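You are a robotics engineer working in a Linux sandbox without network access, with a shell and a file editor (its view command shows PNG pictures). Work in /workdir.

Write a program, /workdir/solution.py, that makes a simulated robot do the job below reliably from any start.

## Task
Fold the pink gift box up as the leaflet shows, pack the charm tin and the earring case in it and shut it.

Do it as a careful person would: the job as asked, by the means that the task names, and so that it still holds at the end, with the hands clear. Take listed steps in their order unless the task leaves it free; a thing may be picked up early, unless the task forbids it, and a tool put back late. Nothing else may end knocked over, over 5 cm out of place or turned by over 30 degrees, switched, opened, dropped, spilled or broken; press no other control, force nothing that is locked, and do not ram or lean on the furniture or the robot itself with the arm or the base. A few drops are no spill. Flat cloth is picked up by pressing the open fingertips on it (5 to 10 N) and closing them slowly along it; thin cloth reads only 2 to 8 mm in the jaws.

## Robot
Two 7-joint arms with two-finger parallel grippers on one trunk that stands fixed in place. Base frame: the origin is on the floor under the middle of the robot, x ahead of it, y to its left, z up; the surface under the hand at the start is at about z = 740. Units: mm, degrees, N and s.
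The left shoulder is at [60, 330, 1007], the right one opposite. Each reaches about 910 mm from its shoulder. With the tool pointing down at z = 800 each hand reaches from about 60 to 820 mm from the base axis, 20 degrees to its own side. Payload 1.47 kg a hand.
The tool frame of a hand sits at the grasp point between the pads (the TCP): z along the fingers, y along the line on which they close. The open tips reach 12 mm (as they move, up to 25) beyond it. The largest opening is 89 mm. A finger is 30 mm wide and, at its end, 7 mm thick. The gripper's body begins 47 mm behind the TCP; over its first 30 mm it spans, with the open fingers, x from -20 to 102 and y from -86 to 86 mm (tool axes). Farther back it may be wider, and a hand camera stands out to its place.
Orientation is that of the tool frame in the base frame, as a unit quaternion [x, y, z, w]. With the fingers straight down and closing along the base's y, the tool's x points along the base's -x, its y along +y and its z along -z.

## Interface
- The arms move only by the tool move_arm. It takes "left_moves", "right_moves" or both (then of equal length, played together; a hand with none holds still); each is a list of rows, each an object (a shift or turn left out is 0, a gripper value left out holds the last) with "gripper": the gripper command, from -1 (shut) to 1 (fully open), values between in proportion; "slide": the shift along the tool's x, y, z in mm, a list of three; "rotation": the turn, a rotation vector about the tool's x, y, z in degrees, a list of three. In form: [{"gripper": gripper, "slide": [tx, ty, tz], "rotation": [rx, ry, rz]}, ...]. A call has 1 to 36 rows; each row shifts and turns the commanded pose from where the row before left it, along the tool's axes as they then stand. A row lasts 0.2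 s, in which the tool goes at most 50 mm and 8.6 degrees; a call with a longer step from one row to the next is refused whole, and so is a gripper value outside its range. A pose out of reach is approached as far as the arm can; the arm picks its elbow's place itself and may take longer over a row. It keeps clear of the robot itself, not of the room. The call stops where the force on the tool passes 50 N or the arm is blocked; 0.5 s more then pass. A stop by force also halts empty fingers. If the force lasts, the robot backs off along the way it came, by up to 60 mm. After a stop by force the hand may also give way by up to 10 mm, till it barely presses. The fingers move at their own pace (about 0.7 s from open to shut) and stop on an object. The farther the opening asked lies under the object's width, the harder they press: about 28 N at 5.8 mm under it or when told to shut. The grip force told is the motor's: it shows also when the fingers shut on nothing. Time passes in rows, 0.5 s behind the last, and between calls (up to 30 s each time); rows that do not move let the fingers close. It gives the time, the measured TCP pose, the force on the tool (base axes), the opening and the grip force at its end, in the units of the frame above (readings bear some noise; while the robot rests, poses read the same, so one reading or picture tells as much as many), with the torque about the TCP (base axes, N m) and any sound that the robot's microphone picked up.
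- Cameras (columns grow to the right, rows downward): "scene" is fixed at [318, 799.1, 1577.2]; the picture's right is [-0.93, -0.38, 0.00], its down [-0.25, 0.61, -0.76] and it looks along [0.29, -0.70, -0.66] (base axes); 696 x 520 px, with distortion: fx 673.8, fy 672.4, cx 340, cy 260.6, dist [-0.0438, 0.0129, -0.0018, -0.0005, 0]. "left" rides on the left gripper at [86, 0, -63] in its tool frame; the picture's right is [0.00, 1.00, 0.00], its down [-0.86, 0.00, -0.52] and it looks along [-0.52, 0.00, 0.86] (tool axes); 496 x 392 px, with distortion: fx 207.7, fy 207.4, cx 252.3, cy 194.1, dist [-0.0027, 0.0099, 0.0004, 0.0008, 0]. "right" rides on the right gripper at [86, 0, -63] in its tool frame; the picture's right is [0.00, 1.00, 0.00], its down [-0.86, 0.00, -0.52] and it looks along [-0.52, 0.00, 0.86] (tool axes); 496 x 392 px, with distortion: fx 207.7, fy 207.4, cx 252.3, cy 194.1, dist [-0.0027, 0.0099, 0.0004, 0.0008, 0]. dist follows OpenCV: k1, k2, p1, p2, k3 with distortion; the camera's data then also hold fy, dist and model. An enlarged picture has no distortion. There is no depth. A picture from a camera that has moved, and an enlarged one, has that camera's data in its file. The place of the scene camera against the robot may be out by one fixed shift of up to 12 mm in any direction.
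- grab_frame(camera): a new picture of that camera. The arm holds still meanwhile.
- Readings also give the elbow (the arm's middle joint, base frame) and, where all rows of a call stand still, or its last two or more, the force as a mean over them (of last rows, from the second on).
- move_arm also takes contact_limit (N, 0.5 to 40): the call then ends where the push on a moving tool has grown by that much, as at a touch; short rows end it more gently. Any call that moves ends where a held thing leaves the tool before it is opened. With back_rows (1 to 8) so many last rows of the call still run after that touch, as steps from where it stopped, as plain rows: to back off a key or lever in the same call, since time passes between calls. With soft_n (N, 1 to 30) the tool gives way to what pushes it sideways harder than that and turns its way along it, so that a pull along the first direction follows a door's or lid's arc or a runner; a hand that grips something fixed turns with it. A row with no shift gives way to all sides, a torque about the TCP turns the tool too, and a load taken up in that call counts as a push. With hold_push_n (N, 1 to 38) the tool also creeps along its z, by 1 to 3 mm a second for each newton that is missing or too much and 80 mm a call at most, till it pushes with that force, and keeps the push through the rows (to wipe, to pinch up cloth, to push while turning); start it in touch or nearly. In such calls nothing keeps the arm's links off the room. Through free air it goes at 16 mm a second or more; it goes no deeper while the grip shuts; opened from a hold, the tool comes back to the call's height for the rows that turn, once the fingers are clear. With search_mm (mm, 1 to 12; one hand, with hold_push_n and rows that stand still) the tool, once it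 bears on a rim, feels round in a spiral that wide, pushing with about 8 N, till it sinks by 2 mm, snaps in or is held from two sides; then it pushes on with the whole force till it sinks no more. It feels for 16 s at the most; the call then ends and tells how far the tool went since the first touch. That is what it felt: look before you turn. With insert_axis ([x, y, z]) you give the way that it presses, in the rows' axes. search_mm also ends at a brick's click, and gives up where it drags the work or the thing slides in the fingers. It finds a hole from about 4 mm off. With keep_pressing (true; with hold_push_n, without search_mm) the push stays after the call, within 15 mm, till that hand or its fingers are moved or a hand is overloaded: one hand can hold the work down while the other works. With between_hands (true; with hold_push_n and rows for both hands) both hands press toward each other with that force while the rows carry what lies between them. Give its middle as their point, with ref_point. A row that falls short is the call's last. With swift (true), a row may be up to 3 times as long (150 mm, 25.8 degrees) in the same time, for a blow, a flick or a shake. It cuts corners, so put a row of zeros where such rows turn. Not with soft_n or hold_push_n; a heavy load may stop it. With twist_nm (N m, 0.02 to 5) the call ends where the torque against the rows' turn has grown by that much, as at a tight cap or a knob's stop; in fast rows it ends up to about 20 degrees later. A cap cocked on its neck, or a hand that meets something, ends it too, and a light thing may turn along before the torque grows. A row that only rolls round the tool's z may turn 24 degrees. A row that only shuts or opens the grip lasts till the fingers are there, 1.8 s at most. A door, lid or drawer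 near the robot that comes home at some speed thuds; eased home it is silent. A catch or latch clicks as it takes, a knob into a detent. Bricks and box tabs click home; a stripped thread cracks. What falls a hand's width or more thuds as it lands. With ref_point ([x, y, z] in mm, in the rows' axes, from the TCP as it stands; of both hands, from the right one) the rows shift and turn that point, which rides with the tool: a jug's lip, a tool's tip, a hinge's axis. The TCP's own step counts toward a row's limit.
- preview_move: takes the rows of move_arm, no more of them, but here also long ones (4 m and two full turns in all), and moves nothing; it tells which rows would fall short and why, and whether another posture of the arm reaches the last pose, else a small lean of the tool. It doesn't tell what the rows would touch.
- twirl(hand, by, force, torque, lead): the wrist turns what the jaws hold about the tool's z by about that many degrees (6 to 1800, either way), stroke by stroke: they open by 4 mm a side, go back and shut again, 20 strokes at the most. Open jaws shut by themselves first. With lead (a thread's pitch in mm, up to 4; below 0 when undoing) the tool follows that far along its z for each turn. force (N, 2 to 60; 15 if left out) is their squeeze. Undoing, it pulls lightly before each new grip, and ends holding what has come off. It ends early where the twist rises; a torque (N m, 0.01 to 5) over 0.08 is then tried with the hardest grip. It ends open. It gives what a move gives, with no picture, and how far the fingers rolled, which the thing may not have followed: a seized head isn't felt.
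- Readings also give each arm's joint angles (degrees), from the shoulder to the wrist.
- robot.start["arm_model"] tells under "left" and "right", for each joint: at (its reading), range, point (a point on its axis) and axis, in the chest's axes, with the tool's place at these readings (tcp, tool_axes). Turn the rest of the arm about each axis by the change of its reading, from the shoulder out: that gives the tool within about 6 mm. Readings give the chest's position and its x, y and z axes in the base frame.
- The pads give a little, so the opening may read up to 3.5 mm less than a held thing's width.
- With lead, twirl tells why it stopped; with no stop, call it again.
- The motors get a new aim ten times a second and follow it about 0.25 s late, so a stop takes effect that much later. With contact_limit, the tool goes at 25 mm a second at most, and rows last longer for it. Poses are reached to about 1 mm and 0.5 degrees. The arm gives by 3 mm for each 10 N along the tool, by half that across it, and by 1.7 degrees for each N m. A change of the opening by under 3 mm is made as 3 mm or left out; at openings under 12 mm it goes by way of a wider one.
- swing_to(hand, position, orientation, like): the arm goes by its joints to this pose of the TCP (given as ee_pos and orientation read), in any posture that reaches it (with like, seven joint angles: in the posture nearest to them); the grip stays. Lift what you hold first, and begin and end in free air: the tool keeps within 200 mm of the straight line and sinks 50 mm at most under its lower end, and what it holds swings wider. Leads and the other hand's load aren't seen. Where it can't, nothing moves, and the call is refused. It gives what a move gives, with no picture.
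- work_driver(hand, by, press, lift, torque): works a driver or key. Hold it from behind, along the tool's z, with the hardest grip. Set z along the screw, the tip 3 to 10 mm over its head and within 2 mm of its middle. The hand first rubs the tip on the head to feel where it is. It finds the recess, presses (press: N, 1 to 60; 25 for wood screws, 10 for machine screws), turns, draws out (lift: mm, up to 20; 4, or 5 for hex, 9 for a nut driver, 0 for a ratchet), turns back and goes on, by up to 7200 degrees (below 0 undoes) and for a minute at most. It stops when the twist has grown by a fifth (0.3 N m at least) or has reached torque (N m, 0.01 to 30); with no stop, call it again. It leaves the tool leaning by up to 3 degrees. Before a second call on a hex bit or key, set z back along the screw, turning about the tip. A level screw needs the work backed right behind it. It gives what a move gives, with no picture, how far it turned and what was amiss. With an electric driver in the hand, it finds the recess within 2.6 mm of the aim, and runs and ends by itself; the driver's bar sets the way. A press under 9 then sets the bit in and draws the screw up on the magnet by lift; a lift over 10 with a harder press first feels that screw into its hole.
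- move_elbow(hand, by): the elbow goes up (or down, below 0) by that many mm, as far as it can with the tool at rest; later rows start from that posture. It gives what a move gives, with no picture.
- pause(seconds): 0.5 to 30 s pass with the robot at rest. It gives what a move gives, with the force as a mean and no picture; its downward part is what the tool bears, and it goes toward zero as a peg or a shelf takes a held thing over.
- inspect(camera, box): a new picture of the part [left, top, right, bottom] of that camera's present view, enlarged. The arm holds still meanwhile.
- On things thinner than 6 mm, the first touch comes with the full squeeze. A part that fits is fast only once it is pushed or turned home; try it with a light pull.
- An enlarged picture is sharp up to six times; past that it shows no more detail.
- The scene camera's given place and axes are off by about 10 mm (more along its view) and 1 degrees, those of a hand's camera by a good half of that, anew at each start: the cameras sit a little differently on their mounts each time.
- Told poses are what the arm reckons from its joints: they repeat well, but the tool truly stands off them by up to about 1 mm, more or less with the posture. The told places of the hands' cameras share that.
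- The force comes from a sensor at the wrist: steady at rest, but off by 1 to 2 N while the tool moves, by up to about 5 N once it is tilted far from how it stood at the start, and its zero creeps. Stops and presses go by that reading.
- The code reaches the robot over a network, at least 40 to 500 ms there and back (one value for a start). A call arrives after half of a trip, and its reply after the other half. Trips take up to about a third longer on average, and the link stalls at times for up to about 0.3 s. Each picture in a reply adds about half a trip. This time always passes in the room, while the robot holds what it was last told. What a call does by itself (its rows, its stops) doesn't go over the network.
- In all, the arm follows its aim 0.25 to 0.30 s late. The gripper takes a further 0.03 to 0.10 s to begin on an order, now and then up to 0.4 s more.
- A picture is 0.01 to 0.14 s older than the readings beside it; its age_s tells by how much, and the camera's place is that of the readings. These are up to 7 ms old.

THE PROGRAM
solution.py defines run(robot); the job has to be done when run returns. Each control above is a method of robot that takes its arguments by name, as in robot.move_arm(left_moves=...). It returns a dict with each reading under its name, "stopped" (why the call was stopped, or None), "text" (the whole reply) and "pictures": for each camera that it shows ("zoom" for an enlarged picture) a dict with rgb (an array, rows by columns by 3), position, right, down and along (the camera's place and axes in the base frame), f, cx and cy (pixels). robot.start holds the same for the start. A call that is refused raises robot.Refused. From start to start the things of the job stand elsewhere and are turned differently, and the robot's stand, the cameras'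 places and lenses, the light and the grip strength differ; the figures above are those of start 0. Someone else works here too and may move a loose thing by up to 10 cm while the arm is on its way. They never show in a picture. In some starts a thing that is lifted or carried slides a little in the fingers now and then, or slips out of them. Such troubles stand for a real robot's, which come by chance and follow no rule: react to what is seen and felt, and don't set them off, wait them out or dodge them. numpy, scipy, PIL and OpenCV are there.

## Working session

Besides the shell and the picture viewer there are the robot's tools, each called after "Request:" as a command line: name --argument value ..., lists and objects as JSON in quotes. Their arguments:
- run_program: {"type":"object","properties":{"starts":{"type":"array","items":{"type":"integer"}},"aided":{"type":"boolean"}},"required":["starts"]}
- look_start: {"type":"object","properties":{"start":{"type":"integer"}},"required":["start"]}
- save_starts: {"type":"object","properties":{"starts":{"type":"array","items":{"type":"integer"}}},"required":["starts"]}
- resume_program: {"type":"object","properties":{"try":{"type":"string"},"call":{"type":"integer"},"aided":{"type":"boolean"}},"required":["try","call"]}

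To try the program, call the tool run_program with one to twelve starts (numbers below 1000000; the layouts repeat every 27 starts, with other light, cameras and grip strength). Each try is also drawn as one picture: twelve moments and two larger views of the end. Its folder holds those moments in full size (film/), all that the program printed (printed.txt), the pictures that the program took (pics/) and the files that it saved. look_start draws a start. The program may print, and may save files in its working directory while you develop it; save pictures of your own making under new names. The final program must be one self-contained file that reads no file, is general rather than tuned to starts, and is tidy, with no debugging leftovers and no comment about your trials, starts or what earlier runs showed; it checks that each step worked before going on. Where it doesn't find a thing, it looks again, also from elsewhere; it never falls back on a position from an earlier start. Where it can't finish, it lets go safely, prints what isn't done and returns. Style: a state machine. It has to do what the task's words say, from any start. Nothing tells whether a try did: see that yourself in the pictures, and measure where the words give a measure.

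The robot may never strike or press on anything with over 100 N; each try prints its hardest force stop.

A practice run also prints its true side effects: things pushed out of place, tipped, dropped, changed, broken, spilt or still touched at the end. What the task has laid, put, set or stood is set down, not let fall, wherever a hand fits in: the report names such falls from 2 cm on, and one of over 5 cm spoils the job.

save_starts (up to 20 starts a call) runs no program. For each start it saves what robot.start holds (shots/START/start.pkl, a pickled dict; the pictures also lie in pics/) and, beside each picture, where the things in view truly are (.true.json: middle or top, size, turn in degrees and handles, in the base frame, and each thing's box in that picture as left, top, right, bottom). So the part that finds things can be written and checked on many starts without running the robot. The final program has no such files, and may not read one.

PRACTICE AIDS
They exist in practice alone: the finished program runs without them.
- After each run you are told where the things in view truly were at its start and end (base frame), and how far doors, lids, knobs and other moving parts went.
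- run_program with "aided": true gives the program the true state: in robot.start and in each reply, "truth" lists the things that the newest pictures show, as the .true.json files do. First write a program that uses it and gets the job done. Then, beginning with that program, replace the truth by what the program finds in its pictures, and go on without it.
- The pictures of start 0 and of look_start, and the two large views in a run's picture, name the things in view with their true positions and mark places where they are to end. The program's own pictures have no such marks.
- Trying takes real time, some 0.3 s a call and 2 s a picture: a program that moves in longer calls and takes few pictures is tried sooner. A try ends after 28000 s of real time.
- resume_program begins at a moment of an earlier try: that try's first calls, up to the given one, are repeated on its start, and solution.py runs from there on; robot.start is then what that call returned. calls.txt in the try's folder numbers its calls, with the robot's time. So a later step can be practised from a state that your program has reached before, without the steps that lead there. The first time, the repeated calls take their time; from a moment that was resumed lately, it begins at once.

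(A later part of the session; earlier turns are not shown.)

```bash
cd /workdir; cat src/d_vision.py src/e_bench.py
```

```text
# ------------------------------------------------------------------------------------ vision

MAP_CORNER, MAP_SIZE, MAP_STEP = np.array([0.0, -760.0]), (380, 290), 4.0
FAR_LIMIT = 1010.0
PINK = 0.09


class View:
    """A picture in colours relative to the table's, with the camera that took it."""

    def __init__(self, camera, picture, mount=np.zeros(6)):
        self.camera, self.picture = camera, picture
        self.remount(mount)
        rgb = picture['rgb'].astype(np.float32)
        self.shape = rgb.shape[:2]
        xs, ys = np.meshgrid(np.arange(420, 800, 6.0), np.arange(-480, 450, 6.0))
        seen = self.sample(rgb, self.project(np.stack([xs, ys, xs * 0 + TABLE], -1))).reshape(-1, 3)
        seen = seen[seen[:, 1] > 0]
        low, high = np.percentile(seen[:, 1], [75, 95]) if len(seen) else (0, 0)
        white = np.median(seen[(seen[:, 1] >= low) & (seen[:, 1] <= high)], axis=0) if len(seen) else 255
        self.colour = rgb / np.float32(white)
        red, green, blue = np.moveaxis(self.colour, -1, 0)
        self.pink = red - green
        self.lit = (self.colour.max(axis=-1) > 0.3).astype(np.float32)
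        is_pink = (self.pink > PINK * np.maximum(red, 0.6) * 1.5) & (blue < red) & (blue > 0.75 * green)
        self.evidence = np.where(is_pink, 1, -self.lit).astype(np.float32)

    def remount(self, mount):
        """Correct the told camera by a turn (degrees) and a shift in its own axes."""
        told = np.column_stack([self.picture[axis] for axis in ('right', 'down', 'along')])
        self.axes = told @ Rotation.from_rotvec(np.radians(mount[:3])).as_matrix()
        self.eye = self.picture['position'] + told @ mount[3:]

    def project(self, points):
        """Pixels of points in the base frame; those far out of view land outside the picture."""
        local = (points - self.eye) @ self.axes
        x, y = (np.clip(local[..., i] / np.maximum(local[..., 2], 1), -1.9, 1.9) for i in (0, 1))
        k1, k2, p1, p2, k3 = self.picture.get('dist', (0,) * 5)
        r2 = x * x + y * y
        gain = np.maximum(1 + r2 * (k1 + r2 * (k2 + r2 * k3)), 0.8)
        u = x * gain + 2 * p1 * x * y + p2 * (r2 + 2 * x * x)
        v = y * gain + 2 * p2 * x * y + p1 * (r2 + 2 * y * y)
        f = self.picture['f']
        return np.stack([self.picture['cx'] + f * u, self.picture['cy'] + self.picture.get('fy', f) * v], -1)

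    def rays(self, pixels):
        f = self.picture['f']
        lens = np.array([[f, 0, self.picture['cx']], [0, self.picture.get('fy', f), self.picture['cy']], [0, 0, 1]])
        ideal = cv2.undistortPoints(pixels.astype(float), lens, np.array(self.picture.get('dist', (0.0,) * 5)))
        return cv2.convertPointsToHomogeneous(ideal)[:, 0] @ self.axes.T

    @staticmethod
    def sample(image, pixels):
        return cv2.remap(image, pixels.astype(np.float32), None, cv2.INTER_LINEAR)

    def silhouette(self, polygons):
        mask = np.zeros(self.shape, np.uint8)
        for corners in polygons:
            cv2.fillPoly(mask, [np.round(self.project(corners) * 16).astype(np.int32)], 1, shift=4)
        return mask

    def agreement(self, box):
        """Pink pixels less other pixels within the box's silhouette."""
        mask = self.silhouette(placed for _, placed in box.faces(self.eye).values())
        return self.evidence[mask > 0].sum()


def map_points(height):
    """The points of a grid over the table; rows run along x and columns along y."""
    columns, rows = np.meshgrid(np.arange(MAP_SIZE[0]), np.arange(MAP_SIZE[1]))
    return np.stack([MAP_CORNER[0] + rows * MAP_STEP, MAP_CORNER[1] + columns * MAP_STEP,
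                     np.full(rows.shape, TABLE + height)], -1)


def locate(views, box, turns):
    """Shift the box, and turn it by one of `turns`, to where it covers the most pink."""
    grid = map_points(CARD)
    seen = np.clip(sum(view.sample(view.evidence, view.project(grid)) for view in views), -1, 1)
    seen[grid[..., 0] > FAR_LIMIT] = 0
    half, eye, best = 76, views[0].eye, (-np.inf, box)
    seen = np.pad(seen, half)
    for turn in turns:
        shadow = np.zeros((2 * half + 1,) * 2, np.float32)
        for _, placed in box.moved(turn=turn).faces(eye).values():
            cast = eye + (placed - eye) * ((TABLE + CARD - eye[2]) / (placed[:, 2:] - eye[2]))
            cells = (cast - box.origin)[:, 1::-1] / MAP_STEP + half
            cv2.fillPoly(shadow, [np.round(cells * 16).astype(np.int32)], 1, shift=4)
        _, score, _, (column, row) = cv2.minMaxLoc(cv2.matchTemplate(seen, shadow, cv2.TM_CCORR))
        if score / shadow.sum() > best[0]:
            x, y, _ = grid[row, column]
            best = score / shadow.sum(), box.moved(x - box.x, y - box.y, turn)
    return best[1]


Edges = namedtuple('Edges', 'panel flat pixel normal found')


def find_edges(view, box, reach):
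    """Points on the box's silhouette, and where pink ends within `reach` pixels of each."""
    faces = box.faces(view.eye)
    panel, flat, pixel, normal = [], [], [], []
    for index, (corners, placed) in enumerate(faces.values()):
        outline = view.project(placed)
        sense = np.sign(cv2.contourArea(outline.astype(np.float32), oriented=True))
        for i in range(len(corners)):
            along = outline[i] - outline[i - 1]
            count = int((np.linalg.norm(along) - 3) / 4)
            for part in (np.arange(count) + 1) / (count + 1):
                panel.append(index)
                flat.append(corners[i - 1] + (corners[i] - corners[i - 1]) * part)
                pixel.append(placed[i - 1] + (placed[i] - placed[i - 1]) * part)
                normal.append(sense * unit([along[1], -along[0]]))
    panel, flat, normal = np.array(panel, int), np.reshape(flat, (-1, 3)), np.reshape(normal, (-1, 2))
    pixel = view.project(np.reshape(pixel, (-1, 3)))
    if not len(pixel):
        return Edges(panel, flat, pixel, normal, panel > 0)

    def across(image, offsets, start=pixel):
        return view.sample(image, start[:, None] + normal[:, None] * np.reshape(offsets, (1, -1, 1)))

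    covered = view.silhouette(placed for _, placed in faces.values())
    free = ~across(covered, [2.5, 4, 6]).any(axis=1) & across(covered, [-1.5, -3]).all(axis=1)
    steps = np.arange(-reach, reach + 0.1, 0.5)
    inside, outside = across(view.pink, steps - 2), across(view.pink, steps + 2)
    drop = np.where((outside < 0.45 * inside) & (across(view.lit, steps + 4) > 0.9), inside - outside, 0)
    best = (drop * (1 - 0.3 * np.abs(steps) / reach)).argmax(axis=1)
    edge = pixel + normal * steps[best][:, None]
    near = np.arange(-2.75, 2.8, 0.5)
    for _ in range(2):
        slope = np.maximum(across(view.pink, near - 0.5, edge) - across(view.pink, near + 0.5, edge), 0) ** 2
        edge = edge + normal * (slope @ near / (slope.sum(axis=1) + 1e-9))[:, None]
    found = drop.max(axis=1) > PINK
    keep = free & (found | (across(view.lit, [-3, 4]).min(axis=1) > 0.9))
    return Edges(panel[keep], flat[keep], edge[keep], normal[keep], found[keep])


def edge_errors(view, frames, edges):
    turns, shifts = (np.array(part)[edges.panel] for part in zip(*frames.values()))
    placed = np.einsum('nij,nj->ni', turns.reshape(-1, 3, 3), edges.flat) + shifts.reshape(-1, 3)
    return ((view.project(placed) - edges.pixel) * edges.normal).sum(axis=1)


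def fit(views, box, free=(), mounts=None, reaches=(10, 5, 3, 2)):
    """Fit the box's place, the folds named in `free` and any camera `mounts` to the edges seen.

    Gives the box and the share of its visible silhouette that lies on an edge."""
    cameras = sorted({view.camera for view in views}) if mounts is not None else []
    spread = np.array([30.0] * 3 + [8.0] * len(free) + [0.7, 0.7, 0.7, 5, 5, 10] * len(cameras))
    values = np.concatenate([np.zeros(3 + len(free))] + [mounts[camera] for camera in cameras])

    def apply(values):
        for camera, mount in zip(cameras, values[3 + len(free):].reshape(-1, 6)):
            mounts[camera] = mount.copy()
        for view in views if cameras else ():
            view.remount(mounts[view.camera])
        return box.moved(*values[:3]).folded({n: box.folds[n] + v for n, v in zip(free, values[3:])})

    def errors(values):
        frames = apply(values).frames()
        return np.concatenate([edge_errors(view, frames, seen) for view, seen in zip(views, edges)])

    for reach in reaches:
        edges = [find_edges(view, apply(values), reach) for view in views]
        found = np.concatenate([seen.found for seen in edges])
        for _ in range(3):
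            error = errors(values)
            slope = np.array([errors(values + nudge) - error for nudge in np.eye(len(values)) * 0.01]).T / 0.01
            weighted = slope.T * found / (1 + (error / (0.25 * reach)) ** 2) ** 2
            values = values - np.linalg.solve(weighted @ slope + np.diag(spread ** -2),
                                              weighted @ error + values / spread ** 2)
    on_edge = found & (np.abs(errors(values)) < 1.5)
    return apply(values), on_edge.sum() / max(len(on_edge), 40)


def read_folds(view, box, names):
    """The box with the named folds as suits the picture; where several angles do, those expected."""
    def merit(folds):
        return view.agreement(box.folded(folds)) - 1.5 * sum(abs(folds[n] - box.folds[n]) for n in folds)

    for name in (name for name in PANELS if name in names):
        chain = [n for n in (PANELS[name].parent, name) if n in names]
        step = 5 * len(chain)
        angles = product(*(np.arange((box.folds[n] + 2) % step - 2, 121, step) for n in chain))
        box = box.folded(max((dict(zip(chain, pair)) for pair in angles), key=merit))
    return box


def table_edge(views):
    """The x of the table's near edge, where its even colour first changes toward the robot."""
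    xs, ys = np.meshgrid(np.arange(500, 240, -2.0), np.arange(-400, 400, 4.0), indexing='ij')
    changes = []
    for view in views:
        pixels = view.project(np.stack([xs, ys, xs * 0 + TABLE], -1))
        colour = view.sample(view.colour, pixels)
        plain = (view.sample(view.evidence, pixels) < -0.99) & (np.ptp(colour, axis=-1) < 0.25)
        change = np.abs(np.log((colour[4:] + 0.02) / (colour[:-4] + 0.02))).max(axis=-1)
        changes.append(np.ma.masked_array(change, ~(plain[4:] & plain[:-4])))
    changes = np.ma.concatenate(changes, axis=1)
    change = np.ma.median(changes, axis=1).filled(0) * (changes.count(axis=1) > 25)
    first = np.argmax(change > max(0.4 * change.max(), 0.04))
    if change[first] <= 0.04:
        raise Trouble("the table's edge is not to be seen")
    return xs[first + np.argmax(change[first:first + 5]) + 2, 0]


def purple(red, green, blue):
    return (blue - green > 0.17 * blue + 0.03) & (red > green) & (blue > red)


def gold(red, green, blue):
    return (green - blue > 0.25 * green + 0.02) & (red > green)


def teal(red, green, blue):
    return (green - red > 0.25 * green + 0.02) & (blue > red)


ITEM_HEIGHT = 17.0
Item = namedtuple('Item', 'name length width faces')  # faces: a colour, and how far down the sides it goes
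TIN = Item('charm tin', 50, 50, ((purple, 7), (gold, 10)))
CASE = Item('earring case', 70, 46, ((teal, 12),))
Sighting = namedtuple('Sighting', 'p heading misfit')


def find_item(view, item, floor=0):
    """The middle of the item's foot and the heading of its length, or None if it is not in view."""
    colours = np.moveaxis(cv2.resize(view.colour, None, fx=2, fy=2), -1, 0)
    top, best = TABLE + floor + ITEM_HEIGHT, None
    for has_colour, depth in item.faces:
        mask = cv2.morphologyEx(has_colour(*colours).astype(np.uint8), cv2.MORPH_CLOSE, np.ones((5, 5)))
        for contour in cv2.findContours(mask, cv2.RETR_EXTERNAL, cv2.CHAIN_APPROX_SIMPLE)[0]:
            rays = view.rays(contour / 2 - 0.25)
            if cv2.contourArea(contour) < 240 or rays[:, 2].max() > -0.2:
                continue
            hull = cv2.convexHull(np.float32(view.eye + rays * (top - view.eye[2]) / rays[:, 2:])[:, :2].copy())
            parallax = (view.eye[:2] - hull.mean(axis=0)) * depth / (view.eye[2] - top + depth)
            area, face = cv2.intersectConvexConvex(hull, np.float32(hull - parallax))
            if area <= 0:
                continue
            (x, y), size, heading = cv2.minAreaRect(face)
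            misfit = abs(max(size) - item.length) + abs(min(size) - item.width)
            if 250 < x < 850 and abs(y) < 620 and misfit < (best.misfit if best else 25):
                best = Sighting(np.array([x, y, TABLE + floor]), heading + 90 * (size[1] > size[0]), misfit)
    return best


def find_in_hand(view, item, tool):
    """How far a held item's middle has slid along the tool's x, from where its two ends are seen."""
    has_colour, depth = item.faces[0]
    xs, ys = np.meshgrid(np.arange(-80, 70, 0.5), (-3, 0, 3))
    points = tool.p + np.stack([xs, ys, 0 * xs], -1) @ tool.axes.T
    covered = xs[0, has_colour(*np.moveaxis(view.sample(view.colour, view.project(points)), -1, 0)).all(axis=0)]
    if len(covered) < 20:
        return 0
    x, _, z = (view.eye - tool.p) @ tool.axes
    far, near = (covered[[0, -1]] - x) / z
    drop = (item.length + near * depth) / (far - near)
    return x - far * drop + item.length / 2 if 2 < drop + z < 26 else 0


# ------------------------------------------------------------------------- looking and holding

CAMERA_IN_TOOL = np.array([86.0, 0.0, -63.0])
EASY_REACH = 620.0
TIP_HALF_WIDTH, TIP_THICKNESS, TIP_ROUNDING = 16.0, 6.25, 4.0
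OVER_WALLS, OVER_LID = 90.0, 235.0
REST = {hand: Pose(np.array([430.0, 0.0, 1040.0]) + OUTWARD[hand] * 380, downward(X), SHUT) for hand in HANDS}


def camera_pose(hand, eye, camera=X, lean=18):
    """The pose that has the hand's camera at `eye`; it leans and stays back as far as its reach needs."""
    back = unit(level(SHOULDER[hand] - eye))
    for more in range(0, 200, 3):
        axes = downward(camera, -X * lean + back * min(more, 21))
        pose = Pose(eye + back * 3 * max(more - 21, 0) - axes @ CAMERA_IN_TOOL, axes, SHUT)
        if wrist_distance(hand, pose) < EASY_REACH:
            break
    return pose


def on_surface(point, axes):
    """The pose of shut fingers whose lowest corner touches a level surface at `point`."""
    up = np.abs(axes[2])
    sag = up @ [TIP_HALF_WIDTH - TIP_ROUNDING, TIP_THICKNESS, -TIP_ROUNDING] + TIP_ROUNDING
    return Pose(point + Z * sag - axes[:, 2] * finger_reach(SHUT), axes, SHUT)


def pressing(hand, point):
    """The shift that adds about 1 N to a downward press. The arm also gives away from its shoulder."""
    return 0.3 * unit(level(SHOULDER[hand] - point)) - 0.7 * Z


class Bench:
    """What is known of the things on the table, and the ways to look at them and hold them."""

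    def __init__(self, robot):
        self.robot = robot
        self.arms = Arms(robot)
        self.mounts = {camera: np.zeros(6) for camera in HANDS + ('scene',)}
        self.box = None
        self.locked = {}
        self.held = None
        self.headroom = OVER_WALLS

    def view(self, camera):
        return View(camera, self.robot.grab_frame(camera=camera)['pictures'][camera], self.mounts[camera])

    def go(self, hand, pose):
        """Go over everything that stands on the table, and then down to the pose."""
        if self.held and self.held[0] == hand:
            self.held = None
        if np.linalg.norm(self.arms.aim[hand].p - pose.p) > 1 or not np.allclose(self.arms.aim[hand].axes, pose.axes):
            self.arms.travel(hand, pose, self.headroom, down=True)

    def withdraw(self, hand):
        """Let go of any card, and draw the fingers out along their length."""
        arms = self.arms
        if arms.tip(hand)[2] < TABLE + self.headroom:
            if arms.grips(hand):
                arms.grip(hand, max(60, arms.width(hand) + 10))
            arms.shift(hand, arms.aim[hand].axes[:, 2] * -70, step=15)

    def beside(self, hand, y=30):
        """The pose from which a hand sees the box without being in the other's way."""
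        return camera_pose(hand, self.box.place((0, y, 300)) + X * 50 + OUTWARD[hand] * 125)

    def loose_folds(self):
        return [name for name, angle in self.box.folds.items() if abs(angle) > 3 and name not in self.locked]

    def look(self, hand, y=30, read=()):
        """Find the box anew from beside it, and with it the folds named in `read`."""
        def match(box):
            box = read_folds(view, fit([view], box)[0], read)
            return fit([view], box, sorted({*self.loose_folds(), *read}))

        def guesses():
            yield self.box
            yield locate([view], self.box, np.arange(-45, 46, 5))
            for shift in (X, Y, -X, -Y):
                yield self.box.moved(*shift[:2] * 15)

        self.go(hand, self.beside(hand, y))
        view, best, best_share = self.view(hand), None, 0.6
        for box, share in map(match, guesses()):
            if share > best_share + 0.03:
                best, best_share = box, share
            if best_share > 0.8:
                break
        if not best:
            raise Trouble('the box is not to be seen as it should be')
        self.box = best
        return view

    def press(self, poses, force):
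        """Come down on the poses, one for each hand, and press there with `force`."""
        arms = self.arms
        for hand, pose in poses.items():
            self.go(hand, pose._replace(p=pose.p + Z * 65))
        if not arms.move_both({hand: [Pose(pose.p + Z * 5)] + STILL * 2 for hand, pose in poses.items()}, touch=6):
            raise Trouble('a hand met something on its way down')
        unloaded = {hand: arms.force(hand)[2] for hand in poses}
        aims, missing = {hand: pose.p for hand, pose in poses.items()}, dict.fromkeys(poses, force * 0.65)
        for _ in range(5):
            aims = {hand: aim + pressing(hand, aim) * missing[hand] for hand, aim in aims.items()}
            arms.move_both({hand: [Pose(aim)] + STILL * 2 for hand, aim in aims.items()}, step=3)
            missing = {hand: force - arms.force(hand)[2] + unloaded[hand] for hand in poses}
            if max(missing.values()) < 0.12 * force:
                return
        raise Trouble('nothing bears the hand where the card should be')

    def hold(self, hand, point, camera, lean, force=25, y=30):
        """Hold the box down at a point with one hand and look at it with the other."""
        if self.held != (hand, point):
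            self.go(OTHER[hand], self.beside(OTHER[hand], y))
            self.press({hand: on_surface(self.box.place(point), self.box.axes @ downward(camera, lean))}, force)
            pressed = self.box.place(point)
            self.look(OTHER[hand], y)
            if np.linalg.norm(self.box.place(point) - pressed) > 12:
                raise Trouble('the box has been moved')
            self.held = hand, point

    def hold_flat(self, hand, y=0):
        """Hold the middle strip of the blank from the hand's own side."""
        side = SIDE[hand]
        self.hold(hand, (side * 35, y, CARD), X * side, (side * 15, 0), y=max(y - 40, 30))
```

```bash
cd /workdir; cat src/f_fold.py
```

```text
# ----------------------------------------------------------------------------------- folding

FRONT, BACK = -1, 1


def outer_face(folds, lengths):
    """The end of a chain of panels hinged to the base, on its outer face, and that face's normal.

    Like all sections here it is given as (distance from the base's middle, height)."""
    point, heading = np.array([HALF_DEPTH, CARD / 2]), 0
    for fold, length in zip(folds, lengths):
        heading += fold
        point = point + length * cos_sin(heading)
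    normal = cos_sin(heading - 90)
    return point + normal * CARD / 2, normal


def finger_axes(lean):
    """In a section, for a hand that leans outward: the way to the inner finger's back, and up it."""
    return np.array([cos_sin(180 - lean), cos_sin(90 - lean)])


def pad_under(point, lean, up):
    """Where the inner pad's tip is when `point` lies on that finger's back, `up` from its tip."""
    return point - (13.3, up) @ finger_axes(lean)


def pad_against(point, normal, lean):
    """Where the inner pad's tip is when that finger's foremost corner pushes on a face."""
    corners = np.array([(0, 0), (TIP_THICKNESS, 0), (13.3, 8.5)]) @ finger_axes(lean)
    height = corners @ normal
    weights = np.exp((height.min() - height) / 1.5)
    touch = weights @ corners / weights.sum()
    return point - touch - normal * (height.min() - touch @ normal)


class Folder(Bench):
    """The hand movements that fold the card. It springs back by half, so each fold is overbent."""

    def lift_edge(self, hand, hinge, outward, length):
        """Press a fingertip against the edge of a panel that lies flat and raise it by friction."""
        arms, box = self.arms, self.box
        along = np.cross(outward, Z)
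        axes = downward(along * np.sign((box.axes @ along)[0]))

        def at(angle, radius, height):
            c, s = cos_sin(angle)
            return box.pose(hinge + outward * (radius * c + TIP_THICKNESS) + Z * (radius * s + height), axes)

        self.go(hand, at(0, length + 5, 30))
        arms.move(hand, [at(0, length + 5, 6)] + STILL * 2, step=12)
        unloaded = arms.force(hand)
        for height in np.arange(-1.5, -7, -1.5):
            arms.move(hand, [at(0, length + 5, height)] + STILL * 2, step=4)
            if (arms.force(hand) - unloaded)[2] > 1:
                break
        for _ in range(3):
            arc = [at(angle, length - 7, height + 1) for angle in range(5, 56, 5)]
            arms.move(hand, [at(0, radius, height) for radius in (length + 5, length, length - 7)] + arc + STILL * 2,
                      step=8)
            raised = (arms.force(hand) - unloaded) @ box.axes @ outward > 2.5
            arms.move(hand, [at(55, length + 12, 0)])
            if raised:
                return
            arms.move(hand, [at(20, length + 14, 0), at(0, length + 10, 4)])
        raise Trouble("a panel's edge would not lift")

    def sweep(self, hand, hinge, outward, length, top, back):
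        """Push a raised panel over to `top` degrees with the fingers' narrow side and ease it back."""
        def at(angle, gap=0):
            c, s = cos_sin(angle)
            if angle <= 90:
                reach, height = length * c + CARD / 2 * s + 3 + gap, length * s - CARD / 2 * c - 8
            else:
                reach, height = (length - 8) * c + (CARD / 2 + 3) * s, (length - 8) * s - (CARD / 2 + 3) * c
            tip = hinge + outward * (reach + TIP_HALF_WIDTH - TIP_ROUNDING) + Z * (max(height + CARD / 2, 6) - 4)
            return self.box.pose(tip, downward(outward))

        start = at(15, 8)
        self.arms.move(hand, [start._replace(p=start.p + Z * 40), start]
                       + [at(angle) for angle in np.linspace(15, top, int((top - 15) / 7) + 1)] + STILL)
        self.arms.move(hand, [at(angle) for angle in np.linspace(top, back, 6)] + [at(back, 8)])

    def sweep_ear(self, hand, end, top):
        """Push an ear round its upright hinge to `top` degrees, ease it back, and leave it."""
        side = SIDE[hand]

        def at(angle, gap=0, radius=42):
            c, s = cos_sin(angle)
            along, normal = np.array([-side * s, end * c, 0]), np.array([side * c, end * s, 0])
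            corner = np.array([side * TIP_HALF_WIDTH * np.clip(4 * c, -1, 1), end * 10 * np.clip(4 * s, 0, 1), 0])
            hinge = np.array([side * (HALF_WIDTH + 2), end * EAR_HINGE, 14])
            return self.box.pose(hinge + along * radius + normal * (CARD / 2 + gap) + corner, downward(X * side))

        self.go(hand, at(0, 42))
        self.arms.move(hand, [at(0, 28), at(0, 14)] + [at(angle) for angle in np.linspace(0, top, 20)] + STILL)
        self.arms.move(hand, [at(angle) for angle in np.linspace(top, 125, 5)])

    def stand_sides(self):
        """Push both sides upright at once; folding the ears leaves them leaning outward."""
        def at(hand, x):
            return self.box.pose((SIDE[hand] * x, 0, 28), downward(X * SIDE[hand]))

        for hand in HANDS:
            self.go(hand, at(hand, 145))
        upright = HALF_WIDTH + CARD / 2 + TIP_HALF_WIDTH
        self.arms.move_both({hand: [at(hand, upright)] + STILL + [at(hand, 135)] for hand in HANDS}, step=15)

    def astride(self, end, x, pad, lean, opening=SHUT):
        """The pose of a hand that leans over the front or back wall, its inner pad's tip at `pad`."""
        if opening is None:  # the outer finger stays on the wall
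            opening = (HALF_DEPTH + 1.5 - pad[0]) / cos_sin(lean)[0]
        reach, height = pad - finger_axes(lean)[0] * opening / 2
        return self.box.pose((x, end * reach, height), downward(X, (0, end * lean)), opening)

    def on_inner_wall(self, folds, reach, opening=SHUT, lean=25, x=15):
        """The pose with the inner finger on the inner wall, `reach` from its hinge."""
        pad = pad_against(*outer_face(folds, (WALL, WALL_TOP, reach)), lean)
        return self.astride(FRONT, x, pad, lean, opening)

    def crease_front_wall(self):
        """Reach under the front end, which overhangs the table, and push it up and ease it back."""
        def under(angle, up, gap=(0, 0)):
            edge, _ = outer_face((angle, angle / 12, angle / 12), (WALL, WALL_TOP, INNER_WALL))
            return self.astride(FRONT, 15, pad_under(edge, 25, up) + gap, 25)

        self.go(RIGHT, under(0, 27, (25, 40)))
        if not self.arms.move(RIGHT, [under(0, 33, (25, 0)), under(0, 33)], touch=8):
            raise Trouble('the front end does not overhang the table')
        self.arms.move(RIGHT, [under(angle, 27 - angle / 11) for angle in range(0, 56, 5)]
                       + [self.on_inner_wall((angle, 5, 5), 35) for angle in range(60, 91, 5)] + STILL)
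        self.arms.move(RIGHT, [self.on_inner_wall((angle, 0, 0), 35) for angle in range(80, 29, -10)])

    def bear_on_back_ears(self):
        """Press the back ears down with the open left hand: that holds the box with its sides upright."""
        def at(height, opening):
            return self.box.pose((0, EAR_HINGE, height), downward(Y, (0, 12)), opening)

        self.go(LEFT, at(OVER_WALLS, WIDE))
        steps = (59, WIDE), (56, 85), (53, 81), (50, 78), (45, 75), (39, 75), (34, 75), (29, 75)
        self.arms.move(LEFT, [at(64, WIDE)] + [at(*step) for step in steps for _ in range(3)] + STILL * 2, step=10)

    def roll_inner_wall(self):
        """Stand the front wall up, roll its top over the ears, and pinch the inner wall against it.

        The finger first slides toward the hinge, so that its friction holds the box down. It then
        works at the inner wall's very end, where the tabs don't dig into the base."""
        arms, on_wall = self.arms, self.on_inner_wall
        arms.move(RIGHT, [on_wall((wall, 4, 4), min(46, 60 - wall / 5)) for wall in (35, 45, 55, 65, 75, 83, 90)] + STILL
                  + [on_wall((90, top, 8), 41 - top / 4.6) for top in (8, 18, 30, 40, 52)] + STILL
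                  + [on_wall((90, 35, 6), 30), on_wall((90, 20, 3), 31)]
                  + [on_wall((90, 20, 3), 31 + 15 * part, 4 + 54 * part, x=15 + 30 * part) for part in np.linspace(0, 1, 6)]
                  + STILL * 2)
        steps = (35, 6, 47), (48, 8, 46), (58, 10, 45), (65, 14, 45), (70, 20, 45)
        arms.move(RIGHT, [on_wall((90, top, inner), reach, 58, x=TAB) for top, inner, reach in steps] + STILL * 2)
        steps = (25, 45, 18), (40, 45, 12), (55, 45.5, 5), (66, 46.5, 0), (74, 48.5, 0)
        arms.move(RIGHT, [on_wall((90, 80, inner), reach, None, lean, TAB) for inner, reach, lean in steps for _ in range(4)]
                  + STILL * 2)
        for height, lean in ((8, 0), (7, -3), (10, 6), (7, -3), (10, 8)):
            arms.move(RIGHT, [self.pinching(gap, height, lean) for gap in (26, 20, 15, 10)] + STILL * 5)
            if arms.width(RIGHT) < 14:
                break
        arms.move(RIGHT, [self.pinching(9.4, 9)] + STILL * 2)
        if not 7.5 < arms.width(RIGHT) < 12:
            raise Trouble('the inner wall is not against the front wall')

    def pinching(self, gap, height, lean=0):
        return self.astride(FRONT, TAB, np.array([HALF_DEPTH + 1.5 - gap, height]), lean, gap)._replace(opening=SHUT)

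    def press_tabs_home(self):
        """Press on the wall top with the left hand, and end the pinch, until both tabs have clicked."""
        arms, before = self.arms, self.arms.clicks
        over = on_surface(self.box.place((-50, -63, 60)), self.box.axes @ downward(Y, (-20, 6)))
        arms.move(LEFT, [Pose(arms.aim[LEFT].p + Z * 60)])
        self.go(LEFT, over)
        unloaded = arms.force(LEFT)[2]
        for _ in range(14):
            arms.shift(LEFT, pressing(LEFT, over.p) * 4)
            load = arms.force(LEFT)[2] - unloaded
            if load > 26 and arms.width(RIGHT) < 13:
                arms.grip(RIGHT, 16)
            if arms.clicks - before >= 2 or load > 34:
                break
        arms.grip(RIGHT, 60)
        arms.move(LEFT, [over])
        return arms.clicks - before

    def hold_front_wall(self, y):
        c, s = cos_sin(25)
        self.hold(RIGHT, (0, -HALF_DEPTH - 6 * c, 48.4 - 6 * s), -Y, (0, -25), force=22, y=y)

    def carry_by_front_wall(self, goal):
        def at(box, height, opening):
            return box.pose((25, -63.2, height), downward(X), 9)._replace(opening=opening)

        self.go(RIGHT, at(self.box, 70, 35))
        if not self.arms.move(RIGHT, [at(self.box, 25, 35)], touch=6):
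            raise Trouble('the fingers missed the front wall')
        self.arms.grip(RIGHT, SHUT)
        if self.arms.width(RIGHT) < 5:
            raise Trouble('the fingers missed the front wall')
        self.arms.move(RIGHT, [at(goal, 26, SHUT)] + STILL, step=15, turn=5)
        self.box = goal
        self.arms.grip(RIGHT, 35)

    def lift_lid_by_flap(self):
        """Pinch the tuck flap and lift the lid by it, so that a finger can get under the lid."""
        def at(wall, lid, flap, opening=SHUT, reach=18):
            point, normal = outer_face((wall, lid, flap), (WALL, LID, reach))
            y, z = point - normal * CARD / 2
            return self.box.pose((0, y, z), downward(X, (0, 90 - wall - lid - flap)), opening)

        arms, flap = self.arms, self.box.folds['flap'] + 6
        self.go(LEFT, at(0, 0, flap, 40, 90))
        arms.move(LEFT, [at(0, 0, flap, 40), at(0, 0, flap, 20), at(0, 0, flap)] + STILL * 3, step=20)
        steps = (4, 2, 2), (10, 4, 4), (18, 6, 6), (28, 8, 8), (38, 8, 9), (50, 10, 10), (50, 10, 10), (38, 6, 9), (28, 4, 8)
        arms.move(LEFT, [at(wall, lid, flap - less) for wall, lid, less in steps] + [at(20, 2, flap - 7)] + STILL)
        arms.move(LEFT, [at(20, 2, flap - 7, 40)] * 3 + [at(20, 2, flap - 7, 40, 75)])

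    def on_lid(self, wall, lid, reach, opening=SHUT, lean=42, gap=0):
        point, normal = outer_face((wall, lid), (WALL, reach))
        return self.astride(BACK, 0, pad_against(point + normal * gap, normal, lean), lean, opening)

    def crease_back_wall(self):
        """Get a finger under the lid's end, push the back wall upright, and ease it back."""
        def under(wall, lid, up, gap=(0, 0)):
            edge, _ = outer_face((wall, lid), (WALL, LID))
            return self.astride(BACK, 0, pad_under(edge, 42, up) + gap, 42)

        arms = self.arms
        arms.move(LEFT, [Pose(arms.aim[LEFT].p + self.box.axes @ Y * 90), under(12, 0, 26, (50, 60)),
                         under(12, 0, 26, (25, 0)), under(12, 0, 26)])
        arms.move(LEFT, [under(*step) for step in ((16, 2, 26), (22, 4, 25), (30, 6, 24), (38, 7, 22))] + STILL
                  + [self.on_lid(wall, 10, 108) for wall in (44, 52, 60, 68, 76, 84, 90)] + STILL)
        arms.move(LEFT, [self.on_lid(wall, 0, 108) for wall in range(85, 39, -9)] + [self.on_lid(40, 0, 108, gap=25)])

    def narrow_side_against(self, point, normal):
        """The pose of the right hand, in front of the box, with its narrow side touching a face."""
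        inward, up = finger_axes(25) * (-1, 1)
        y, z = point + TIP_ROUNDING * (normal - up) - (TIP_HALF_WIDTH - TIP_ROUNDING) * inward
        return self.box.pose((0, y, z), downward(-Y, (0, -25)))

    def lower_lid(self):
        """Stand the back wall up with the left hand, and bend the lid down from astride that wall."""
        wall = min(self.box.lid_rise(), 35)
        self.go(LEFT, self.on_lid(wall - 8, 0, 108, gap=25))
        self.arms.move(LEFT, [self.on_lid(angle, 8, 108) for angle in np.linspace(wall - 12, 90, 9)] + STILL
                       + [self.on_lid(90, *step) for step in ((17, 100), (22, 88), (28, 76), (36, 66), (45, 58))] + STILL)
        self.arms.move(LEFT, [self.on_lid(90, 45, 58, opening) for opening in np.linspace(4, 64, 10)] + STILL * 3
                       + [self.on_lid(90, 52, 58, 70), self.on_lid(90, 58, 58, 73), self.on_lid(90, 58, 58, None)]
                       + STILL * 2)

    def tuck_flap(self):
        """Bend the flap in behind the front wall with the right hand while the left shuts the lid."""
        def on_flap(lid, flap, reach, gap=0):
            point, normal = outer_face((90, lid, flap), (WALL, LID, reach))
            return self.narrow_side_against(point + normal * gap, normal)

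        def in_front(y, z):
            return self.narrow_side_against(np.array([y, z]), np.array([-1, 0]))

        def on_lid(lid, lean=42):
            return self.on_lid(90, lid, 58, None, lean)

        arms, self.held = self.arms, None
        arms.move(RIGHT, [in_front(-68, 56), in_front(-68, 64), in_front(-92, 70), in_front(-96, 105),
                          on_flap(57, 57, 30, 14)] + STILL, step=12)
        steps = (57, 57, 30), (60, 70, 30), (62, 85, 30), (64, 98, 28), (66, 110, 26)
        arms.move_both({LEFT: [on_lid(lid) for lid in (59, 62, 64, 66, 68)] + STILL,
                        RIGHT: [on_flap(*step) for step in steps] + STILL})
        arms.move_both({LEFT: [on_lid(72, 38), on_lid(77, 34)] + STILL,
                        RIGHT: [on_flap(70, 110, 22), on_flap(75, 107, 17)] + STILL})
        arms.move(RIGHT, [in_front(-70, 68), in_front(-85, 75)])
        arms.move(LEFT, [on_lid(*step) for step in ((82, 28), (87, 22), (90, 18)) for _ in range(4)])
        away = self.box.axes @ Y
        arms.move(LEFT, [Pose(arms.aim[LEFT].p + away * 4 + Z * 10), Pose(arms.aim[LEFT].p + away * 6 + Z * 60)])
```

```bash
cd /workdir; cat src/g_carry.py src/h_job.py
```

```text
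# ---------------------------------------------------------------------------------- carrying

GRIP_HEIGHT = 4.0


class Carrier(Folder):
    """Finding, taking and setting down the tin and the case."""

    def __init__(self, robot):
        super().__init__(robot)
        self.seen = {}
        self.in_hand = dict.fromkeys(HANDS)

    def note_items(self, views):
        """Keep the newest clear sighting of each item."""
        for view in views:
            for item in (TIN, CASE):
                seen = find_item(view, item)
                if seen and seen.misfit < 10:
                    self.seen[item] = seen

    def floor_at(self, point):
        base = np.abs(self.box.local(point)[:2]) < (HALF_WIDTH, HALF_DEPTH)
        return CARD if base.all() else 0

    def search(self, item):
        """Look for an item from over its last place, and then from over all parts of the table."""
        spots = [np.array([x, y, TABLE]) for x in (560, 700) for y in (-380, -130, 130, 380)]
        if item in self.seen:
            last = self.seen.pop(item).p
            spots = [last] + sorted(spots, key=lambda spot: np.linalg.norm(spot - last))
        for spot in spots:
            hand = LEFT if spot[1] > self.box.y else RIGHT
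            self.go(OTHER[hand], REST[OTHER[hand]])
            self.go(hand, camera_pose(hand, level(spot) + (40, 0, TABLE + 340)))
            seen = find_item(self.view(hand), item, self.floor_at(spot))
            if seen:
                self.seen[item] = seen
                return
        raise Trouble(f'the {item.name} is not to be seen')

    @staticmethod
    def grasp(hand, item, seen):
        """The pose that takes an item across its width, with the camera away from the robot."""
        camera = unit(level(seen.p - SHOULDER[hand]))
        if item.length > item.width:
            length = turn_z(seen.heading) @ X
            camera = length * np.sign(length @ camera)
        return Pose(seen.p + Z * (GRIP_HEIGHT + finger_reach(item.width)), downward(camera), item.width + 22)

    def take(self, hand, item):
        arms = self.arms
        for _ in range(4):
            expected = self.seen[item]
            grasp = self.grasp(hand, item, expected)
            self.go(hand, grasp._replace(p=grasp.p + Z * 55))
            seen = find_item(self.view(hand), item, self.floor_at(expected.p))
            if not seen:
                self.search(item)
                continue
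            self.seen[item] = seen
            if np.linalg.norm(seen.p - expected.p) < 12 and seen.misfit < 10:
                break
        else:
            raise Trouble(f'the {item.name} is not where it was seen')
        grasp = self.grasp(hand, item, seen)
        arms.move(hand, [grasp._replace(p=grasp.p + Z * 30)] + STILL)
        if not arms.move(hand, [grasp], touch=6):
            raise Trouble(f'a finger came down on the {item.name}')
        arms.grip(hand, SHUT)
        self.in_hand[hand] = item
        self.check_grip(hand)

    def check_grip(self, hand):
        item = self.in_hand[hand]
        if abs(self.arms.width(hand) - item.width + 1) > 5:
            raise Trouble(f'the {item.name} is not in the fingers')

    def carry(self, hand, path, **options):
        self.arms.move(hand, path + STILL, carrying=True, **options)
        self.check_grip(hand)

    def carry_to(self, hand, point, height, axes=None):
        """Bring the held item over a point, with its foot `height` over the table."""
        lift = GRIP_HEIGHT + finger_reach(self.in_hand[hand].width)
        self.carry(hand, [Pose(level(point) + Z * (TABLE + height + lift), axes)], step=25, turn=6)

    def offset_in_hand(self, hand):
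        tool = self.arms.pose(hand)
        return tool.axes[:, 0] * find_in_hand(self.view(hand), self.in_hand[hand], tool)

    def lower(self, hand):
        """Lower the held item until something bears it. False if that isn't the table or the base."""
        arms, over = self.arms, self.arms.aim[hand].p
        lowest = level(over) + Z * (TABLE + self.floor_at(over) + finger_reach(self.in_hand[hand].width) + 0.5)
        if over[2] < lowest[2] + 14 or arms.move(hand, [Pose(lowest + Z * 14)], touch=4, carrying=True):
            arms.move(hand, [Pose(lowest)], step=2, touch=3, carrying=True)
        return arms.pose(hand).p[2] - lowest[2] < 16

    def release(self, hand):
        arms, item = self.arms, self.in_hand[hand]
        arms.grip(hand, max(item.width, arms.width(hand)) + 10)
        self.forget_load(hand)
        arms.move(hand, [Pose(arms.aim[hand].p + Z * 70), Pose(opening=item.width + 22)] + STILL, step=20)

    def forget_load(self, hand):
        """Note that the hand's item now lies about where the hand is."""
        p, axes, _ = self.arms.pose(hand)
        self.seen[self.in_hand[hand]] = Sighting(level(p) + Z * (TABLE + self.floor_at(p)), bearing(axes[:, 0]), np.inf)
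        self.in_hand[hand] = None

    def set_down(self, hand):
        borne = self.lower(hand)
        self.check_grip(hand)
        if not borne:
            raise Trouble(f'the {self.in_hand[hand].name} came down on something')
        self.release(hand)

    def let_go(self):
        """Set down what is still held, leave the box alone, and bring both hands to rest."""
        self.held = None
        for hand in HANDS:
            if self.in_hand[hand] and self.arms.grips(hand):
                self.lower(hand)
                self.release(hand)
            elif self.in_hand[hand]:
                self.forget_load(hand)
        for hand in sorted(HANDS, key=lambda hand: self.arms.force(hand)[2]):
            self.withdraw(hand)
        for hand in HANDS:
            self.go(hand, REST[hand])


# ----------------------------------------------------------------------------------- the job

DRAG_MIDDLE, DRAG_GAIN = np.array([0.0, 30.0, CARD]), 1.15
CLEARANCE = 100.0
PLACES = {TIN: (LEFT, np.array([38.0, 3.0, CARD])), CASE: (RIGHT, np.array([-31.0, 3.0, CARD]))}
DOUBLE_WALL = {'front wall': 89.5, 'wall top': 90.5, 'inner wall': 89, 'left front ear': 90, 'right front ear': 90}
MOST_TRIES = 4
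Step = namedtuple('Step', 'words folds', defaults=((),))
STEPS = {
    'survey': Step('finding the blank'),
    'clear_space': Step('making room'),
    'place_blank': Step('placing the blank'),
    'fold_sides': Step('folding the sides', ('left side', 'right side')),
    'fold_ears': Step('folding the ears', [name for name in PANELS if name.endswith(('side', 'ear'))]),
    'roll_front_wall': Step('locking the front wall', ('left side', 'right side', 'front wall', 'wall top', 'inner wall')),
    'fold_wings': Step("folding the lid's wings", ('left wing', 'right wing')),
    'turn_box': Step('turning the box'),
    'fold_flap': Step('folding the flap', ('flap',)),
    'raise_back_wall': Step('raising the back wall', ('back wall', 'lid')),
    'pack_tin': Step('packing the charm tin'),
    'pack_case': Step('packing the earring case'),
    'shut_lid': Step('shutting the lid', ('back wall', 'lid', 'flap'))}


def between(start, goal, shift, turn):
    """The box after a part of its shift and of its turn from `start` to `goal`."""
    yaw = start.yaw + wrap(goal.yaw - start.yaw) * turn
    middle = start.place(DRAG_MIDDLE) * (1 - shift) + goal.place(DRAG_MIDDLE) * shift
    x, y, _ = middle - turn_z(yaw) @ DRAG_MIDDLE
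    return Box(x, y, wrap(yaw), start.folds)


def next_drag(start, goal):
    """The parts of the way to `goal` that one drag covers."""
    way = np.linalg.norm(goal.place(DRAG_MIDDLE) - start.place(DRAG_MIDDLE))
    return min(DRAG_GAIN, 120 / max(way, 1)), min(DRAG_GAIN, 60 / max(abs(wrap(goal.yaw - start.yaw)), 1))


def clearance(point, boxes):
    outlines = (panel.outline.astype(np.float32) for panel in PANELS.values())
    hull = cv2.convexHull(np.concatenate(list(outlines)))
    return min(-cv2.pointPolygonTest(hull, tuple(box.local(point)[:2]), True) for box in boxes)


class Job(Carrier):
    """The state machine. Each state does a step, checks it, and returns the next state."""

    def __init__(self, robot):
        super().__init__(robot)
        self.folding_place = self.packing_place = None
        self.drags = 0

    def survey(self):
        """Find the blank, the table's edge and the items, and fit the hand cameras on the blank."""
        for hand in HANDS:
            self.arms.swing(hand, REST[hand])
        views = [self.view(camera) for camera in HANDS + ('scene',)]
        self.box = locate(views, Box(550, 0, 0), np.arange(0, 360, 5))
        views.pop()
        for hand in HANDS:
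            out, middle = OUTWARD[hand], self.box.place((0, 45, 320))
            middle = middle + out * max(0, -80 - middle @ out)
            for offset, camera, lean in ((X * 50 + out * 70, X, 18), (out * 130, out, 0), (out * -60, -out, 0)):
                self.go(hand, camera_pose(hand, middle + offset, camera, lean))
                views.append(self.view(hand))
            self.go(hand, REST[hand])
        self.box = locate(views[2:], self.box, np.arange(0, 360, 4))
        self.box, share = fit(views, self.box, mounts=self.mounts, reaches=(14, 10, 5, 3, 2))
        if share < 0.8:
            raise Trouble('the flat blank is not to be seen')
        self.note_items(views)
        edge = table_edge(views)
        self.folding_place = Box(np.clip(edge + 115, 440, max(505, edge + 85)), 0, -90)
        self.packing_place = Box(max(505, edge + 95), -20, 0)
        return self.clear_space

    def space_needed(self):
        """Places that the blank and the box will pass through."""
        boxes = [self.box]
        for _ in range(5):
            start = boxes[-1]
            shift, turn = np.minimum(next_drag(start, self.folding_place), 1)
            boxes += [between(start, self.folding_place, shift * part, turn * part) for part in (0.25, 0.5, 0.75, 1)]
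        return boxes + [between(self.folding_place, self.packing_place, part, part) for part in np.linspace(0, 1, 7)]

    def clear_space(self):
        """Set aside an item that lies where the blank or the hands will go."""
        needed = self.space_needed()
        for item in PLACES:
            if item not in self.seen:
                self.search(item)
        for item, other in ((TIN, CASE), (CASE, TIN)):
            if clearance(self.seen[item].p, needed) > CLEARANCE:
                continue
            hand = LEFT if self.seen[item].p[1] > self.seen[other].p[1] else RIGHT
            spots = [np.array([x, y * OUTWARD[hand][1], TABLE]) for x in range(int(self.packing_place.x), 730, 15)
                     for y in range(200, 441, 15)]
            spots = [spot for spot in spots if np.linalg.norm(spot - self.seen[other].p) > 120]
            spot = max(spots, key=lambda spot: 10 * min(clearance(spot, needed), CLEARANCE + 15)
                       - np.linalg.norm(spot - self.seen[item].p))
            if clearance(spot, needed) < clearance(self.seen[item].p, needed) + 10:
                continue
            self.take(hand, item)
            self.carry_to(hand, self.seen[item].p, 14)
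            self.carry_to(hand, spot, 14)
            self.set_down(hand)
            self.go(hand, REST[hand])
        return self.place_blank

    def place_blank(self):
        """Drag the blank with two fingertips until its front end overhangs the table's edge."""
        hand = LEFT if self.box.y > 0 else RIGHT
        self.go(OTHER[hand], self.beside(OTHER[hand]))
        self.note_items([self.look(hand)])
        start, goal = self.box, self.folding_place
        if start.is_near(goal, 10, 4):
            return self.fold_sides
        self.drags += 1
        if self.drags > 12:
            raise Trouble('the blank does not follow the fingers')
        if self.drags < 8 and min(clearance(seen.p, self.space_needed()) for seen in self.seen.values()) < 45:
            return self.clear_space
        span, spread = (48, 15) if self.loose_folds() else (90, 0)
        shift, turn = next_drag(start, goal)
        way = [between(start, goal, shift * part, turn * part) for part in np.linspace(0, 1, 5)]
        paths = {}
        for hand in HANDS:
            outward = OUTWARD[hand] @ way[2].axes
            paths[hand] = []
            for box in way:
                point = box.place(DRAG_MIDDLE + outward * span)
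                back = level(SHOULDER[hand] - point)
                lean = unit(back) * np.clip((np.linalg.norm(back) - 600) / 4.7, 0, 28) + box.axes @ outward * spread
                paths[hand].append(on_surface(point, downward(box.axes @ outward, lean)))
        self.press({hand: path[0] for hand, path in paths.items()}, 10)
        self.arms.move_both({hand: [pose._replace(p=pose.p + self.arms.aim[hand].p - path[0].p) for pose in path[1:]]
                             + STILL for hand, path in paths.items()}, step=5.5)
        self.arms.move_both({hand: [Pose(self.arms.aim[hand].p + Z * 40)] for hand in HANDS}, step=15)
        self.box = between(start, goal, shift / DRAG_GAIN, turn / DRAG_GAIN)
        return self.place_blank

    def fold_up(self, hand, name, middle, length, top, rest):
        """Raise a panel that the other hand holds, and check that it stays near `rest` degrees."""
        panel = PANELS[name]
        hinge = panel.hinge + middle
        if self.box.folds[name] < 20:
            self.lift_edge(hand, hinge, panel.outward, length)
        self.sweep(hand, hinge, panel.outward, length, top, rest - 15)
        self.box = self.box.folded({name: rest})
        self.look(hand, max(hinge[1] - 40, 30), [name])
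        if self.box.folds[name] < rest - 15:
            raise Trouble(f'the {name} is not up')

    def is_astray(self):
        return not self.box.is_near(self.folding_place, 25, 10)

    def fold_sides(self):
        if self.is_astray():
            return self.place_blank
        for hand in (RIGHT, LEFT):
            if self.box.folds[hand + ' side'] < 50:
                self.hold_flat(OTHER[hand])
                self.fold_up(hand, hand + ' side', 0 * Y, 51, 136, 69)
        return self.fold_ears

    def fold_ears(self):
        if self.is_astray():
            return self.place_blank
        for hand in (LEFT, RIGHT):
            ears = {FRONT: hand + ' front ear', BACK: hand + ' back ear'}
            due = {end: name for end, name in ears.items() if self.box.folds[name] < 60}
            if not due:
                continue
            self.hold_flat(OTHER[hand])
            for end in due:
                self.sweep_ear(hand, end, 160 if end == FRONT else 179)
            self.box = self.box.folded({hand + ' side': 55, **{name: 85 + 6 * end for end, name in due.items()}})
            self.look(hand, read=[hand + ' side', *due.values()])
            if min(self.box.folds[name] for name in due.values()) < 60:
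                raise Trouble(f'a {hand} ear is not folded in')
        self.stand_sides()
        self.box = self.box.folded({hand + ' side': 69 for hand in HANDS})
        self.go(LEFT, self.beside(LEFT))
        self.look(RIGHT)
        return self.roll_front_wall

    def roll_front_wall(self):
        if self.is_astray():
            return self.place_blank
        self.hold(LEFT, (-48, 20, CARD), -X, (-15, 0), force=20)
        self.crease_front_wall()
        self.bear_on_back_ears()
        self.roll_inner_wall()
        clicks = self.press_tabs_home()
        self.box, self.locked = self.box.folded({**DOUBLE_WALL, 'left side': 90, 'right side': 90}), DOUBLE_WALL
        self.go(LEFT, self.beside(LEFT))
        self.look(RIGHT)
        if clicks < 2:
            raise Trouble('the tabs are not in their slots')
        return self.fold_wings

    def fold_wings(self):
        for hand in (RIGHT, LEFT):
            if self.box.folds[hand + ' wing'] < 75:
                self.hold_flat(OTHER[hand], 190)
                self.fold_up(hand, hand + ' wing', WING_MIDDLE * Y, 42.6, 176, 90)
        return self.turn_box

    def turn_box(self):
        """Turn the box side-on, where one hand reaches its front and the other its lid."""
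        self.go(LEFT, REST[LEFT])
        self.look(RIGHT)
        if not self.box.is_near(self.packing_place, 15, 6):
            self.carry_by_front_wall(self.packing_place.folded(self.box.folds))
            self.look(RIGHT)
        if not self.box.is_near(self.packing_place, 15, 6):
            raise Trouble('the box has not followed the hand')
        return self.fold_flap

    def fold_flap(self):
        """The flap is overbent only a little: its spring against the front wall keeps the lid shut."""
        if self.box.folds['flap'] < 45:
            self.hold(RIGHT, (0, 165, CARD), X, (0, -18), y=200)
            self.fold_up(LEFT, 'flap', 0 * X, 43.4, 120, 60)
        return self.raise_back_wall

    def raise_back_wall(self):
        if self.box.lid_rise() < 22:
            self.hold_front_wall(90)
            self.headroom = OVER_LID
            self.lift_lid_by_flap()
            self.crease_back_wall()
            self.box = self.box.folded({'back wall': 35, 'lid': 6})
            self.look(LEFT, 60, ['back wall', 'lid'])
        if self.box.lid_rise() < 22:
            raise Trouble('the back wall is not up')
        return self.pack_tin

    def is_packed(self, item):
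        seen = self.seen[item]
        return (np.abs(self.box.local(seen.p)[:2] - (0, 3)) < (48, 24)).all() and seen.misfit < 12

    def pack(self, item):
        """Carry an item low over the table to the box, and over the wall to its place."""
        hand, place = PLACES[item]
        if self.is_packed(item):
            return
        self.go(OTHER[hand], REST[OTHER[hand]])
        self.take(hand, item)
        start, axes = self.seen[item].p, self.box.axes @ downward(X)
        gate = self.box.place((165, 0, 0) if hand == LEFT else (place[0], -140, 0))
        if not self.floor_at(start):
            self.carry_to(hand, start, 14)
            if hand == LEFT:
                self.carry_to(hand, (gate[0], start[1]), 14, axes)
            self.carry_to(hand, gate, 14, axes)
        self.carry_to(hand, self.arms.aim[hand].p, 66)
        self.carry_to(hand, self.box.place(place) - self.offset_in_hand(hand), 66, axes)
        self.set_down(hand)
        seen = find_item(self.view(hand), item, CARD)
        self.look(hand)
        if seen:
            self.seen[item] = seen
        else:
            self.search(item)
        if not self.is_packed(item):
            raise Trouble(f'the {item.name} does not lie in the box')

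    def pack_tin(self):
        self.pack(TIN)
        return self.pack_case

    def pack_case(self):
        self.pack(CASE)
        return self.shut_lid

    def is_shut(self):
        return self.box.folds['back wall'] > 78 and self.box.folds['back wall'] + self.box.folds['lid'] > 174

    def shut_lid(self):
        if not self.is_shut():
            self.hold_front_wall(20)
            self.lower_lid()
            self.tuck_flap()
            self.box = self.box.folded({'back wall': 88, 'lid': 93, 'flap': 87})
            self.go(RIGHT, REST[RIGHT])
            self.look(LEFT, 0, ['back wall', 'lid'])
        if not self.is_shut():
            raise Trouble('the lid has not stayed shut')
        self.go(LEFT, REST[LEFT])
        return None

    def recover(self, step):
        """Let go, and find out how the box stands and where any item that was lost lies."""
        lost = [item for item in self.in_hand.values() if item]
        self.let_go()
        if self.folding_place:
            for hand in HANDS:
                try:
                    self.look(hand, read=[name for name in step.folds if name not in self.locked])
                    break
                except Trouble:
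                    self.go(hand, REST[hand])
        for item in lost:
            self.search(item)

    def run(self, state):
        """Step through the states; one that meets trouble is tried again from a safe pose."""
        troubles, upset = Counter(), False
        while state and troubles[state] < MOST_TRIES:
            step = STEPS[state.__name__]
            try:
                if upset:
                    self.recover(step)
                state, upset = state(), False
            except (Trouble, self.robot.Refused) as trouble:
                print(f'Trouble in {step.words}: {trouble}')
                troubles[state] += 1
                upset = True
        if state:
            self.give_up(step)

    def give_up(self, step):
        steps = list(STEPS.values())
        print('Not done:', '; '.join(later.words for later in steps[steps.index(step):]))
        try:
            self.let_go()
        except (Trouble, self.robot.Refused) as trouble:
            print('The hands may not be clear:', trouble)


def run(robot):
    job = Job(robot)
    job.run(job.survey)
```

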